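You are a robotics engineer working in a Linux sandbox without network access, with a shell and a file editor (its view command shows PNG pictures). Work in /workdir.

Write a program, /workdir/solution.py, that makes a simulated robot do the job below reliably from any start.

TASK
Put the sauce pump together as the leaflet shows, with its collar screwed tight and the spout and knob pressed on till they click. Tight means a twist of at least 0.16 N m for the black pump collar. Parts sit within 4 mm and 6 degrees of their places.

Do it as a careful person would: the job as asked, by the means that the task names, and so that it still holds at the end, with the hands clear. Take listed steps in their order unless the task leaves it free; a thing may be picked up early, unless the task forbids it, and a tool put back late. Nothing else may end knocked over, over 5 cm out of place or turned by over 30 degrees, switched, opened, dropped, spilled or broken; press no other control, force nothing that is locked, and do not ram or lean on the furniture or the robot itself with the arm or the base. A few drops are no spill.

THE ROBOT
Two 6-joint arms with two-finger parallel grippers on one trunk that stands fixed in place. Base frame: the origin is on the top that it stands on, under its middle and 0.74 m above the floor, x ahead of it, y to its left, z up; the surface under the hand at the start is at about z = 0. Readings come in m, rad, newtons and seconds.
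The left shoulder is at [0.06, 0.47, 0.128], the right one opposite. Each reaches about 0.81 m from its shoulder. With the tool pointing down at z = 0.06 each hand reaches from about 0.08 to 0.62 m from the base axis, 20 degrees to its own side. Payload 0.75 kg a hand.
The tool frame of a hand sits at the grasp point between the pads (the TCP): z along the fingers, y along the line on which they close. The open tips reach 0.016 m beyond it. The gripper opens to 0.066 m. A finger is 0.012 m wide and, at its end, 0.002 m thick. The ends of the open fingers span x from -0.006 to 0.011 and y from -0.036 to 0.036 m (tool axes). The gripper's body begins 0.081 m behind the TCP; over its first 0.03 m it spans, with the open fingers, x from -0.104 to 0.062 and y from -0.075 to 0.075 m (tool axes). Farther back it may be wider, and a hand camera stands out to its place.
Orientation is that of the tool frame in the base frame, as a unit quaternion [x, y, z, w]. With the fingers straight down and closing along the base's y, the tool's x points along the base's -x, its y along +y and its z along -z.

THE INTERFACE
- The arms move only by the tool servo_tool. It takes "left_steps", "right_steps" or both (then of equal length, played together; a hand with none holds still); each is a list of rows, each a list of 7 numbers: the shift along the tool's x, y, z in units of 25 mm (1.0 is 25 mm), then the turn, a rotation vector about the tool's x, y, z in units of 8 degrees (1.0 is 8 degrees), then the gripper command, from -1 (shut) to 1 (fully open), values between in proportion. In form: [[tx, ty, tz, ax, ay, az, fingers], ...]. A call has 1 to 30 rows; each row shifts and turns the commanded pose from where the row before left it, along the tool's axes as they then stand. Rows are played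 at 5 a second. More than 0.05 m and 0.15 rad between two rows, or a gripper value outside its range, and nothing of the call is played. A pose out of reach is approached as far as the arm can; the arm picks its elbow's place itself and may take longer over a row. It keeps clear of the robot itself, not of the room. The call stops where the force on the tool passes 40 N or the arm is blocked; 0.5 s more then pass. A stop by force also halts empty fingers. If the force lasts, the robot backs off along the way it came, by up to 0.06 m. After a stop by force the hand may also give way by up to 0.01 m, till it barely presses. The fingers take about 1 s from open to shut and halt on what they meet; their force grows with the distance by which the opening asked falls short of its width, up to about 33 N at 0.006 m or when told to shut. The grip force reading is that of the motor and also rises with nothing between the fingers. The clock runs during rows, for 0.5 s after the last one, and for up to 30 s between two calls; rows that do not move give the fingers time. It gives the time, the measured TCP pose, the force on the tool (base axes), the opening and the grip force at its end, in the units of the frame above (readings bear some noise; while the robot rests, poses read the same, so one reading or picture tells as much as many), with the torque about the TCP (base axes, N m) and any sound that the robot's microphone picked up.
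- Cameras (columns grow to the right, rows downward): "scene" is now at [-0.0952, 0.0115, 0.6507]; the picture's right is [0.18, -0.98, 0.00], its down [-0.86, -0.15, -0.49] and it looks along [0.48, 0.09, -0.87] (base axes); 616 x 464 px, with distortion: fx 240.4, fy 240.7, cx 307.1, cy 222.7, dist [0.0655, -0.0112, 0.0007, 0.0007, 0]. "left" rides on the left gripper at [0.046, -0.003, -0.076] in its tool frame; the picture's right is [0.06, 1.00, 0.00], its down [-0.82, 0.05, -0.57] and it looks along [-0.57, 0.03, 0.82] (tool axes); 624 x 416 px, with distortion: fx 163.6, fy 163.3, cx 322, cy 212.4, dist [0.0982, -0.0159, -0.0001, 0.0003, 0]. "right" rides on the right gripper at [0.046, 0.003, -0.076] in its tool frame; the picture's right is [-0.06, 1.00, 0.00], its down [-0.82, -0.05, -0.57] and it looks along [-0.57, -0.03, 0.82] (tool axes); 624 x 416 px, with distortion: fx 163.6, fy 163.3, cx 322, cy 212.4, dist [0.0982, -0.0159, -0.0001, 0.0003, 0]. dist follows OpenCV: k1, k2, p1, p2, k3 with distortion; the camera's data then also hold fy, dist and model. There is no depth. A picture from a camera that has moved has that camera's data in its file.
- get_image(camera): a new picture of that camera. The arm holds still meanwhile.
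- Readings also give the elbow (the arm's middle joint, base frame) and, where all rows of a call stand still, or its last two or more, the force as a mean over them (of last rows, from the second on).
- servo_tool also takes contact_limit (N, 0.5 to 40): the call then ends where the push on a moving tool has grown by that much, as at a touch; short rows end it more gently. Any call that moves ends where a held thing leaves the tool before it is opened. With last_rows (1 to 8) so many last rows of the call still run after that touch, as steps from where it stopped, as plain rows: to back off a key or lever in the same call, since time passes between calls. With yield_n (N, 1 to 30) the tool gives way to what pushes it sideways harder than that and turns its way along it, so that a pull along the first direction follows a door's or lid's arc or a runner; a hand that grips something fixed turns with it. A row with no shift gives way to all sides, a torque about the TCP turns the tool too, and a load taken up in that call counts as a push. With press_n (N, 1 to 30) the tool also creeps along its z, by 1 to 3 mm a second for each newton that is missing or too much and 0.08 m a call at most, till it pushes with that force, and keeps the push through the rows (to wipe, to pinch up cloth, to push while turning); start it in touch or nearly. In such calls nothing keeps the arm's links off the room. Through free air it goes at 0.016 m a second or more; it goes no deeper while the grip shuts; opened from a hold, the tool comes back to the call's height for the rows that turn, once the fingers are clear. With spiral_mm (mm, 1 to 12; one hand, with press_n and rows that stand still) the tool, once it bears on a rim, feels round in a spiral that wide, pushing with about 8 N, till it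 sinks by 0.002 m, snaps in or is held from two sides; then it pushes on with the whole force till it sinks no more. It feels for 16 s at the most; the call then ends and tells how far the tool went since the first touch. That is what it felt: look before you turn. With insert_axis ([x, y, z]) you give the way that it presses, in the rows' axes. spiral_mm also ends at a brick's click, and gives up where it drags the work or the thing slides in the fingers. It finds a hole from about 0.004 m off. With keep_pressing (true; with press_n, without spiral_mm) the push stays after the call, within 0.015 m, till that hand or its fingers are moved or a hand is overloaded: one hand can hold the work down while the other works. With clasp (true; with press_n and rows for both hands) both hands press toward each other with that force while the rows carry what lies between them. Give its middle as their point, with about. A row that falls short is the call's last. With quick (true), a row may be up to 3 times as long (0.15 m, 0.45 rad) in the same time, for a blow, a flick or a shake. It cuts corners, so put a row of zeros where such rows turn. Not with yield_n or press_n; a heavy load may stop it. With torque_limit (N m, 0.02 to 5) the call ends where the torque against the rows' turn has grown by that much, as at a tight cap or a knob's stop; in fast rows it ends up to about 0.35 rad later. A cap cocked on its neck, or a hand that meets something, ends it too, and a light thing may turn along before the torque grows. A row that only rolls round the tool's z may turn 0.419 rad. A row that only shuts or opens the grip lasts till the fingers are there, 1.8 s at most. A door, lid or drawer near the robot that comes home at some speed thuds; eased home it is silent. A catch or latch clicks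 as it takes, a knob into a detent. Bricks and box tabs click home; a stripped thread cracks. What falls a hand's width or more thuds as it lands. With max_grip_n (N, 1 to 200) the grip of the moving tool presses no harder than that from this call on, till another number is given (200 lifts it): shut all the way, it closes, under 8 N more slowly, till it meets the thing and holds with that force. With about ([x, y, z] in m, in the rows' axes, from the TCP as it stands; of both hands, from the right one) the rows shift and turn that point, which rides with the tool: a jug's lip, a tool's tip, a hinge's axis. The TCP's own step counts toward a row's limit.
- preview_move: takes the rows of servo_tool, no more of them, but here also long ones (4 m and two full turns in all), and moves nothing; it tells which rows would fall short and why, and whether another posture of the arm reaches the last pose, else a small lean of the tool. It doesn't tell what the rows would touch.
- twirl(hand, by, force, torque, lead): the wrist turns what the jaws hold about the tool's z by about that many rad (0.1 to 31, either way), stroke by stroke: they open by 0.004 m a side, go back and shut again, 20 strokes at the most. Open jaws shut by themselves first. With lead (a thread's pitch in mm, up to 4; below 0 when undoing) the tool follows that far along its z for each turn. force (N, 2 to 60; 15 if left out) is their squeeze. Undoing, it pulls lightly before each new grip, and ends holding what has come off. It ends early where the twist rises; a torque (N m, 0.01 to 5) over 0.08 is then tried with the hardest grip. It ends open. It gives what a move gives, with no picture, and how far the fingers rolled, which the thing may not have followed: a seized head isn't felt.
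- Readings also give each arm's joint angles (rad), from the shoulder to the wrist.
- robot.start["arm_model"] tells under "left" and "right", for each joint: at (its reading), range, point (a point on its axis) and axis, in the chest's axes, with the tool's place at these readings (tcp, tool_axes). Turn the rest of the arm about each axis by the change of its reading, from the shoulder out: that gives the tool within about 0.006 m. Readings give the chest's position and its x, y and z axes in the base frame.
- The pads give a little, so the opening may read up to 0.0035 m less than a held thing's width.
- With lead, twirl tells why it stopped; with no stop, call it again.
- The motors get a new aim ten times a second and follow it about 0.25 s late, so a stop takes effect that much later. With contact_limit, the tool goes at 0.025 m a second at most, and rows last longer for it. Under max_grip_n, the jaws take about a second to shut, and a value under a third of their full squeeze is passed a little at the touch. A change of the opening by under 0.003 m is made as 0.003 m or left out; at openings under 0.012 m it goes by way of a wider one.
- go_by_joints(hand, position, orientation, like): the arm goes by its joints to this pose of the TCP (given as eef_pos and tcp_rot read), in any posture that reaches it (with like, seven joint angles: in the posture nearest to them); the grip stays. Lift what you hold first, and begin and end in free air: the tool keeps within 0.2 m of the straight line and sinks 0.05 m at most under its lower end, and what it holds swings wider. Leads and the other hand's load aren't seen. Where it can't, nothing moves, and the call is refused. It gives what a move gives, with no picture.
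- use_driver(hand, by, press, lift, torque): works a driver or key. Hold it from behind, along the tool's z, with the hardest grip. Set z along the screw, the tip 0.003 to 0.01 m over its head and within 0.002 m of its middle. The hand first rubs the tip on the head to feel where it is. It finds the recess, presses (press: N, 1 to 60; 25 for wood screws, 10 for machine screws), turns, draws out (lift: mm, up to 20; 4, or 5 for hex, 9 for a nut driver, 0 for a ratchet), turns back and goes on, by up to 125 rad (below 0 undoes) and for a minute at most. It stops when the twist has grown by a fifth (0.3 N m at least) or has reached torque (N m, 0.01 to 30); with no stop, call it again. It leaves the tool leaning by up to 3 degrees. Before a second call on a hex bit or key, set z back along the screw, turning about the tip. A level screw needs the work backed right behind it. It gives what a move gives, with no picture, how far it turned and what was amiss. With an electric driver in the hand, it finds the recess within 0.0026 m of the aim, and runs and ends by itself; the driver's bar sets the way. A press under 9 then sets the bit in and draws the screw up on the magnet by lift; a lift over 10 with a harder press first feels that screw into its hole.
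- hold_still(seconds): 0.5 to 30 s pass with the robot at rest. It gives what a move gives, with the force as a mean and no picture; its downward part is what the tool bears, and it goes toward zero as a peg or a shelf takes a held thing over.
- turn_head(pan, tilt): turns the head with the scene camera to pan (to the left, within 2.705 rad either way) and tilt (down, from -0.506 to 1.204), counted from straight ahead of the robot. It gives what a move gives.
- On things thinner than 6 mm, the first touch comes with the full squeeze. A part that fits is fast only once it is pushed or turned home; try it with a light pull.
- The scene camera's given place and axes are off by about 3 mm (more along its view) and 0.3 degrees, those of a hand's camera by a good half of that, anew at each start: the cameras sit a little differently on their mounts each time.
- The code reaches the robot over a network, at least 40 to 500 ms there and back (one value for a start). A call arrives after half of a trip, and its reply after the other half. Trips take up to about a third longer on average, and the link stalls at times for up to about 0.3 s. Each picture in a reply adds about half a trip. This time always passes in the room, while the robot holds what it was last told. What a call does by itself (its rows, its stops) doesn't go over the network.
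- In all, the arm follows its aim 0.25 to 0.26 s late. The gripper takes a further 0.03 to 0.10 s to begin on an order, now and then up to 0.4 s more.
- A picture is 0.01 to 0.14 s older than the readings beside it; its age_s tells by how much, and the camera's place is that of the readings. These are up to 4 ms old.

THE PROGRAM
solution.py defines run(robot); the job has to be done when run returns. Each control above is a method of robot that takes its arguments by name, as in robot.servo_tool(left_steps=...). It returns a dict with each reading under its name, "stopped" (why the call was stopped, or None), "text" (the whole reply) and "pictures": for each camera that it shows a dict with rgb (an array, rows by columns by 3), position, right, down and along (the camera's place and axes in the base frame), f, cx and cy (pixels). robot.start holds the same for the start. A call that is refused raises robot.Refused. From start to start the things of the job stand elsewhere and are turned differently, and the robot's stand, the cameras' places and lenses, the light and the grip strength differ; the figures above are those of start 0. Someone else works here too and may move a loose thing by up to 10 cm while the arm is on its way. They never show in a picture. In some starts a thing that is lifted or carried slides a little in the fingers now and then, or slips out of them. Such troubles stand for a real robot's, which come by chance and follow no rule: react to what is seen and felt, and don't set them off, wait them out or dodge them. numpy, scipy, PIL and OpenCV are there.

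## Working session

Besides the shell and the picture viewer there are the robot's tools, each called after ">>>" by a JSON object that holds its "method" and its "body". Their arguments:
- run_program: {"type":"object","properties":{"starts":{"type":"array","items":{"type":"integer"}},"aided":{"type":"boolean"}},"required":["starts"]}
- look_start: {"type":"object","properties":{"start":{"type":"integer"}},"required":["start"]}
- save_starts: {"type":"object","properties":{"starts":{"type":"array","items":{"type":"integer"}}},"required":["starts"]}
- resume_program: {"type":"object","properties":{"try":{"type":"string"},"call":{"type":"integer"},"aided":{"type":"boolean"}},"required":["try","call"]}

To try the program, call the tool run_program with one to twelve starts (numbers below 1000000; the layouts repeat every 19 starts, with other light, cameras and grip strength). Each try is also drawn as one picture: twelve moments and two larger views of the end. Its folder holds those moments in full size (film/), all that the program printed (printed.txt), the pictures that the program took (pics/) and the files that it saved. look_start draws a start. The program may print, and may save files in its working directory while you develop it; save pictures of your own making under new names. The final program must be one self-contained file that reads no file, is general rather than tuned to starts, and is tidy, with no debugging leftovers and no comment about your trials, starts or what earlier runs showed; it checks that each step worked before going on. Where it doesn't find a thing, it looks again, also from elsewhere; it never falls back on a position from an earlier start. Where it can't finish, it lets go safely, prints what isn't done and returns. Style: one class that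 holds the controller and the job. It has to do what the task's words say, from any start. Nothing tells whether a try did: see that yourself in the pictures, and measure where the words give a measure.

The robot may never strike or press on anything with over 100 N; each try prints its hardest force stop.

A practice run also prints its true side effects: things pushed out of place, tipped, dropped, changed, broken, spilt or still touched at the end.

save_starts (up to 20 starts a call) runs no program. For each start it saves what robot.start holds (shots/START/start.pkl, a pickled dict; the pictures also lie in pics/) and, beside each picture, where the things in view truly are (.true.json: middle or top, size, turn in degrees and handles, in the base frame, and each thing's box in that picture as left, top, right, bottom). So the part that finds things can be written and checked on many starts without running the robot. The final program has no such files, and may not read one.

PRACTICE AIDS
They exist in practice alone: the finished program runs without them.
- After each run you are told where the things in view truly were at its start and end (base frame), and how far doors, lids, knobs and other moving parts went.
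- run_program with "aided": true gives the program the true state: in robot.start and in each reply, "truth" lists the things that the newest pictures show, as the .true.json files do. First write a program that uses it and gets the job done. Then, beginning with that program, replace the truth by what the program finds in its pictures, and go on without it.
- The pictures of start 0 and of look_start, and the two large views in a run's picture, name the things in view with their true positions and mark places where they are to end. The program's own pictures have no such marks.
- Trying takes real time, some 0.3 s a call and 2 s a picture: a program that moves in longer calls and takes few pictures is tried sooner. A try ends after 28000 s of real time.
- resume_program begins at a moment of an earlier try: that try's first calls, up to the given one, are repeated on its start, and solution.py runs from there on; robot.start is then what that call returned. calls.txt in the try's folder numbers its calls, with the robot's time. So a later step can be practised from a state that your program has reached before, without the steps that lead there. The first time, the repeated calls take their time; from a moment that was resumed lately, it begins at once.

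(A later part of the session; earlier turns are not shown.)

```bash
cd /workdir && cat src/b_shapes.py
```

```text
# --------------------------------------------------------------------------------------- shapes

BARREL_X, RISER_X = -31, 31


def outline(half_x, half_y, z, cut=3):
    return [line for side in (-1, 1) for line in (
        ((cut - half_x, side * half_y, z), (half_x - cut, side * half_y, z)),
        ((side * half_x, cut - half_y, z), (side * half_x, half_y - cut, z)))]


def corners(half_x, half_y, low, high):
    return [((x, y, low), (x, y, high)) for x in (-half_x, half_x) for y in (-half_y, half_y)]


def circle(radius, z, count, x=0):
    return [(x + radius * np.cos(a), radius * np.sin(a), z) for a in np.arange(count) * 2 * np.pi / count]


def box(low, high):
    """A convex solid as rows of (outward normal, offset)."""
    return np.c_[np.r_[np.eye(3), -np.eye(3)], np.r_[high, np.negative(low)]]


def shape(lines=(), rings=(), posts=(), tubes=(), blocks=(), drums=(), holes=(), spots=(), period=360):
    """A model for the cameras and for keeping clear.

    Edges: lines, rings (x, z, radius), and the outlines of tubes (end, end, radius) and posts.
    Solids: blocks, drums and posts (x, bottom, top, radius), pierced by holes (x, radius).
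    Spots: (colour, 1 or -1 for present or absent, points). The shape repeats after period degrees.
    """
    tubes = [*tubes, *(((x, 0, low), (x, 0, high), radius) for x, low, high, radius in posts)]
    return Bag(lines=np.reshape(lines, (-1, 2, 3)) * MM, rings=np.reshape(rings, (-1, 3)) * MM,
               tubes=[(np.array(a) * MM, np.array(b) * MM, radius * MM) for a, b, radius in tubes],
               blocks=[block * [1, 1, 1, MM] for block in blocks],
               drums=np.reshape([*drums, *posts], (-1, 4)) * MM, holes=np.reshape(holes, (-1, 2)) * MM,
               spots=[(colour, sign, np.array(points) * MM) for colour, sign, points in spots],
               period=period * DEG)


SHAPES = {
    "well": shape(
        lines=outline(72.6, 50, 95, 5) + outline(74.2, 51.4, 0, 5) + corners(73, 50.5, 12, 88),
        blocks=[box((72.5, -52.5, 0), (75, 52.5, 95)), box((-75, -52.5, 0), (-72.5, 52.5, 95)),
                box((-75, 50, 0), (75, 52.5, 95)), box((-75, -52.5, 0), (75, -50, 95)),
                box((-75, -52.5, 0), (75, 52.5, 5))],
        spots=[("red", 1, [(x, y, z) for x in (-36, 0, 36) for y in (-53, 53) for z in (41, 66)]),
               ("blue", -1, [(x, y, 20) for x in (-40, 40) for y in (-20, 20)])],
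        period=180),
    "body": shape(
        lines=outline(52, 18, 11.5) + outline(52, 18, 0),
        rings=[(BARREL_X, 114, 10.9), (BARREL_X, 113.5, 14.6), (RISER_X, 113, 5.3)],
        posts=[(BARREL_X, 12, 102, 14.8), (RISER_X, 12, 102, 7.1), (RISER_X, 102, 113, 5.3)],
        blocks=[box((-52, -18, 0), (52, 18, 12))], drums=[(BARREL_X, 102, 113.5, 14.6)],
        spots=[("dark", 1, circle(4, 114, 4, BARREL_X))]),
    "lid": shape(
        lines=outline(78, 55.5, 10.3),
        rings=[(BARREL_X, 24, 21.5), (BARREL_X, 24, 15.5), (BARREL_X, 10.3, 21.5), (RISER_X, 10.3, 8.4)],
        blocks=[box((-78, -55.5, 8), (78, 55.5, 10.3))], drums=[(BARREL_X, 8, 24, 21.5)],
        holes=[(BARREL_X, 15.5), (RISER_X, 8.4)],
        spots=[("plain", 1, [(x, y, 10.5) for x in (-62, 5, 58) for y in (-38, 38)] + [(58, 0, 10.5)])]),
    "plunger": shape(
        rings=[(0, 61.5, 11.2), (0, 76.8, 11.2), (0, 144, 3.2)],
        posts=[(0, 61.5, 76.8, 11.2), (0, 77, 134, 5.5), (0, 134, 144, 3.2)], drums=[(0, 0, 61.5, 9.5)],
        spots=[("plain", 1, [(0, 0, 145)])], period=0),
    "collar": shape(
        rings=[(0, 0, 20.3), (0, 19.5, 20.3)], posts=[(0, 0, 19.5, 20.3)], holes=[(0, 6.5)],
        spots=[("dark", 1, circle(14, 20, 6)), ("dark", -1, circle(33, 8, 8)), ("red", -1, circle(8, 20, 3)),
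               ("blue", -1, circle(8, 20, 3))],
        period=0),
    "spout": shape(
        rings=[(0, 27.5, 9.5), (0, 0, 9.5)], posts=[(0, 0, 27.5, 9.5)],
        tubes=[((10, 0, 22.5), (60, 0, 22.5), 4.4)],
        blocks=[box((9, -4, 18.5), (68, 4, 26.5)), box((68, -4, 2), (84, 4, 22))]),
    "knob": shape(
        rings=[(0, 15.2, 19.2), (0, 26.2, 19.2)], posts=[(0, 15.2, 26.2, 19.2), (0, 0, 15.2, 10.5)],
        spots=[("red", 1, circle(13, 28, 6)), ("red", -1, circle(33, 15, 8))], period=0),
    "holder": shape(
        lines=outline(60, 35, 33.4) + outline(60, 35, 0) + corners(60, 35, 2, 31),
        blocks=[box((-60, -35, 0), (60, 35, 33.6)), box((50, -8, 33), (58, 8, 52))],
        spots=[("blue", 1, [(x, y, 34) for x in (-50, -10, 45) for y in (-26, 26)])]),
    "leaflet": shape(
        lines=[((-205, -96, 1), (205, -96, 1)), ((-205, 94, 264), (205, 94, 264)),
               ((-210, -94, 4), (-210, 92, 261)), ((210, -94, 4), (210, 92, 261))],
        blocks=[np.r_[box((-210, -96, 0), (210, 96, 265)), [[0, -0.811, 0.585, 78]]]],
        spots=[("bright", 1, [(x, -97 + 190 * s, 3 + 263 * s) for x in (-190, -100, 0, 100, 190)
                              for s in (0.08, 0.3, 0.6, 0.85)])]),
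    "stand": shape(
        blocks=[box((-220, y - 55, 0), (-20, y + 55, 45)) for y in (-470, 470)]
        + [box((-40, y - 100, 0), (160, y + 100, 15)) for y in (-470, 470)]
        + [box((-5, y - 65, 0), (125, y + 65, 90)) for y in (-470, 470)],
        drums=[(0, 0, 15, 55), (0, 0, 100, 42), (-15, 100, 200, 42), (-30, 200, 300, 42),
               (-45, 300, 400, 45), (-60, 400, 520, 48)]),
}

# The +y finger with the jaws shut, in the tool frame: its blade and its knuckle as convex hulls,
# and the edges of it that the hand's camera sees against the table.
FINGER_HULLS = [
    np.array([(7, 0, 16.5), (-3, 0, 16.5), (7, 2, 16.5), (-19, 6.8, -58), (18.5, 5.6, -38),
              (18, 24, -42), (-19, 24, -58)]) * MM,
    np.array([(x, y, z) for y in (6.3, 24.5) for x, z in
              ((18.5, -39), (25, -44), (28, -49), (28, -56), (19, -78), (-15, -60), (-15, -85))]) * MM]
FINGER_EDGES = np.array([((7, 0, 16.5), (-3, 0, 16.5)), ((-3.5, 0.2, 14), (-14, 4.6, -35)),
                         ((7.3, 2.6, 15), (11.5, 11, -7))]) * MM
# Balls (x, y, z, radius) that enclose a finger, and the rest of the hand.
FINGER_BALLS = np.array([(x, y, z, radius) for z, y, radius, xs in (
    (15, 1.2, 1.5, (-3, 2, 7)), (8, 2.5, 2.5, (-3, 2, 7)), (0, 4, 3.5, (-4, 2, 8)), (-10, 6.5, 5, (-4, 8)),
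    (-22, 9.5, 7, (-5, 9)), (-36, 13, 9, (-6, 11)), (-52, 16, 11, (-8, 5, 18)), (-70, 16, 12, (-8, 12)))
    for x in xs]) * MM
HAND_BALLS = np.array([(x, y, -97, 18) for x in (-18, 18) for y in (-60, -30, 0, 30, 60)]
                      + [(48, 0, -80, 15), (-50, 0, -112, 24), (-80, 0, -106, 27), (0, 0, -135, 38),
                         (0, 0, -175, 40)]) * MM


def edge_points(model, eye, count):
    """Points on a model's edges as seen from eye (in its frame), count for each stretch of edge,
    and the step from each point to the next."""
    ends = list(model.lines)
    for a, b, radius in model.tubes:
        along = (b - a) / np.linalg.norm(b - a)
        out = eye - a - along * ((eye - a) @ along) + 1e-9
        near = min(radius / np.linalg.norm(out), 0.999)
        out /= np.linalg.norm(out)
        across = np.cross(along, out) * np.sqrt(1 - near ** 2)
        ends += [np.array([a, b]) + radius * (near * out + side * across) for side in (-1, 1)]
    ends = np.reshape(ends, (-1, 2, 3))
    steps = np.repeat((ends[:, 1] - ends[:, 0]) / count, count, axis=0)
    points = np.repeat(ends[:, 0], count, axis=0) + steps * np.tile(np.arange(count) + 0.5, len(ends))[:, None]
    angles = (np.arange(4 * count) + 0.5) * np.pi / (2 * count)
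    round_ = np.c_[np.cos(angles), np.sin(angles), 0 * angles]
    return (np.vstack([points] + [(x, 0, z) + radius * round_ for x, z, radius in model.rings]),
            np.vstack([steps] + [np.cross(UP, round_) * radius * np.pi / (2 * count) for *_, radius in model.rings]))


def blocked(model, points, eye, skin=0.0004):
    """Whether the model's solids stand between each point and the eye (all in its frame)."""
    ray = eye - points + 1e-10
    hidden = np.zeros(len(points), bool)

    def radius_at(share, x):
        return np.hypot(points[:, 0] + share * ray[:, 0] - x, points[:, 1] + share * ray[:, 1])

    def through_solid(enter, leave):
        hit = enter < leave
        for x, radius in model.holes:
            hit &= np.maximum(radius_at(enter, x), radius_at(leave, x)) > radius + skin
        return hit

    for block in model.blocks:
        rate = ray @ block[:, :3].T
        share = (block[:, 3] - skin - points @ block[:, :3].T) / rate
        hidden |= through_solid(np.where(rate < 0, share, 0).max(1), np.where(rate > 0, share, 1).min(1))
    for x, low, high, radius in model.drums:
        caps = (np.array([[low + skin], [high - skin]]) - points[:, 2]) / ray[:, 2]
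        enter, leave = caps.min(0).clip(0), np.minimum(caps.max(0), 1)
        nearest = -((points[:, 0] - x) * ray[:, 0] + points[:, 1] * ray[:, 1]) / (ray[:, :2] ** 2).sum(1)
        hidden |= through_solid(enter, leave) & (radius_at(nearest.clip(enter, leave), x) < radius - skin)
    return hidden


def clearance(model, points):
    """A lower bound on each point's distance from the model's solids (points in its frame)."""
    gaps = [(points @ block[:, :3].T - block[:, 3]).max(1) for block in model.blocks]
    gaps += [np.maximum(np.hypot(points[:, 0] - x, points[:, 1]) - radius,
                        np.maximum(low - points[:, 2], points[:, 2] - high))
             for x, low, high, radius in model.drums]
    return np.min(gaps, axis=0)


def skin_points(model):
    """Points all over a model's surface, to test its clearance from other things."""
    points = [edge_points(model, eye, 7)[0] for eye in np.eye(3)[:2]]
    points += [circle(radius, z, 8, x) for x, low, high, radius in model.drums for z in (low, high)]
    points += [[(x, y, z) for x in (block[0, 3], -block[3, 3]) for y in (block[1, 3], -block[4, 3])
                for z in (block[2, 3], -block[5, 3])] for block in model.blocks]
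    points = np.vstack(points)
    return points[np.unique(np.round(points / 0.008), axis=0, return_index=True)[1]]


def arm_balls(hand, tool, joints, opening):
    """Balls that enclose the fingers, the hand and the arm, in the base frame."""
    finger = FINGER_BALLS + [0, opening / 2, 0, 0]
    balls = np.vstack([finger, finger * [1, -1, 1, 1], HAND_BALLS])
    balls[:, :3] = mapped(tool, balls[:, :3])
    shoulder, elbow, wrist = chain(hand, joints)[1][1:4]
    links = np.vstack([np.linspace(wrist, elbow, 8), np.linspace(elbow, shoulder, 7)[1:-1]])
    return np.vstack([balls, np.c_[links, [0.045, 0.045, 0.04, 0.03, 0.03, 0.035, 0.045, 0.05] + [0.05] * 5]])


# ------------------------------------------------------------------------------------- pictures


def picture(camera, data):
    """A picture with what the edge and colour tests need, and the camera's pose as it is read."""
    rgb = data["rgb"].astype(np.float32)
    left, _, right = np.linalg.svd(np.c_[data["right"], data["down"], data["along"]])
    return Bag(camera=camera, rgb=rgb, tones=16 * np.sqrt(rgb + 6), read=frame(data["position"], left @ right),
               focal=np.array([data["f"], data.get("fy", data["f"])]), centre=np.array([data["cx"], data["cy"]]),
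               lens=np.array(data.get("dist", np.zeros(5))), mask=np.zeros(rgb.shape[:2], np.uint8), maps={})


def pixels(view, points):
    """Where points in the camera's frame show in the picture."""
    flat = points[..., :2] / np.maximum(points[..., 2:], 0.002)
    x, y = flat[..., 0], flat[..., 1]
    square = np.minimum(x * x + y * y, 5.3)
    k1, k2, p1, p2 = view.lens[:4]
    scale = 1 + square * (k1 + k2 * square) + 2 * (p1 * y + p2 * x).clip(-0.01, 0.01)
    return np.stack([x * scale + p2 * square, y * scale + p1 * square], -1) * view.focal + view.centre


def sample(image, places, blend=cv2.INTER_LINEAR, outside=0.0):
    """The image's values at an array of pixel places."""
    count = places.size // 2
    grid = np.zeros((-(-count // 1024) * 1024, 2), np.float32)
    grid[:count] = places.reshape(-1, 2).clip(-9999, 9999)
    values = cv2.remap(image, grid.reshape(-1, 1024, 2), None, blend, borderValue=(outside,) * 4)
    return values.reshape(len(grid), -1)[:count].reshape(places.shape[:-1] + image.shape[2:])


def finger_mask(view, mount, opening):
    """Marks the pixels that a hand's own fingers and body cover."""
    mask = np.zeros_like(view.mask)
    share = np.linspace(0, 1, 20)[:, None]
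    for side in (-1, 1):
        for hull in FINGER_HULLS:
            points = mapped(inverse(mount), (hull + [0, opening / 2, 0]) * [1, side, 1])
            rim = cv2.convexHull((points[:, :2] / np.maximum(points[:, 2:], 0.004)).astype(np.float32))
            rim = (rim * (1 - share) + np.roll(rim, -1, axis=0) * share).reshape(-1, 2)
            cv2.fillPoly(mask, [pixels(view, np.c_[rim, np.ones(len(rim))]).round().astype(np.int32)], 1)
    mask[int(view.centre[1] + 1.1 * view.focal[1]):] = 1
    return cv2.dilate(mask, np.ones((5, 5), np.uint8))


def colour_map(view, colour):
    """From -1 (surely not) to 1 (surely) for each pixel."""
    if colour not in view.maps:
        red, green, blue = np.moveaxis(cv2.GaussianBlur(view.rgb, (0, 0), 0.7), 2, 0)
        value = np.maximum(np.maximum(red, green), blue)
        usual = np.percentile(value[view.mask == 0], 65)
        if colour == "plain":
            level = 2 - cv2.morphologyEx(np.sqrt(value), cv2.MORPH_GRADIENT, np.ones((3, 3))) * 2.5
            level = np.minimum(level, (value / usual - 0.5) * 8)
        else:
            level = {"red": ((red - green) / (red + 15) - 0.36) * 10, "blue": ((blue - red) / (blue + 15) - 0.27) * 8,
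                     "dark": (0.53 - value / usual) * 9, "bright": (blue / usual - 0.85) * 6}[colour]
        view.maps[colour] = (level.clip(-1, 1) * (view.mask == 0)).astype(np.float32)
    return view.maps[colour]


def edge_field(view, blur):
    """Blurred edge strength as a vector of twice the edge's angle: clutter cancels out in it."""
    if blur not in view.maps:
        tones = cv2.GaussianBlur(view.tones, (0, 0), 0.6)
        dx, dy = (cv2.Sobel(tones, cv2.CV_32F, *order, scale=0.125) for order in ((1, 0), (0, 1)))
        field = np.dstack([(dx * dx - dy * dy).mean(2), (2 * dx * dy).mean(2)])
        field *= ((view.mask == 0) / (np.linalg.norm(field, axis=2) + 9))[..., None]
        view.maps[blur] = cv2.GaussianBlur(field, (0, 0), blur)
    return view.maps[blur]


def edge_match(view, blur, places, normals):
    field = sample(edge_field(view, blur), places)
    x, y = normals[..., 0], normals[..., 1]
    return field[..., 0] * (x * x - y * y) + field[..., 1] * 2 * x * y


def edge_peaks(view, places, normals, reach):
    """Offsets and weights of the best edges that cross each normal, within reach pixels."""
    offsets = np.arange(-np.ceil(reach) - 1, np.ceil(reach) + 1.1, 0.5)
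    line = places[:, None] + offsets[:, None] * normals[:, None]
    aside = 1.2 * normals[:, None, ::-1] * [1, -1]
    tones = sum(sample(view.tones, line + k * aside, cv2.INTER_CUBIC) for k in (-1, 0, 1)) / 3
    slope = np.sqrt(((tones[:, 2:] - tones[:, :-2]) ** 2).mean(2))
    covered = sample(view.mask, line[:, 1:-1], cv2.INTER_NEAREST, 1) > 0
    before, here, after = slope[:, :-2], slope[:, 1:-1], slope[:, 2:]
    peak = (here > before) & (here >= after) & ~covered[:, :-2] & ~covered[:, 2:]
    where = offsets[2:-2] + peak * 0.25 * (before - after) / np.minimum(before - 2 * here + after, -1e-6)
    weights = peak * here ** 2 / (here ** 2 + 9) * np.sqrt(here / (here + 25))
    best = np.argsort(-weights, axis=1)[:, :6]
    return np.take_along_axis(where, best, 1), np.take_along_axis(weights, best, 1)


def nearest_edges(peaks, offsets, width):
    """The offset of the edge near each expected offset, and how sure it is (0 to 1)."""
    where, weights = peaks
    pull = weights * np.exp(-0.5 * ((where - offsets[:, None]) / width) ** 2)
    total = pull.sum(1)
    return (pull * where).sum(1) / (total + 1e-9), total / (total + 0.08)
```

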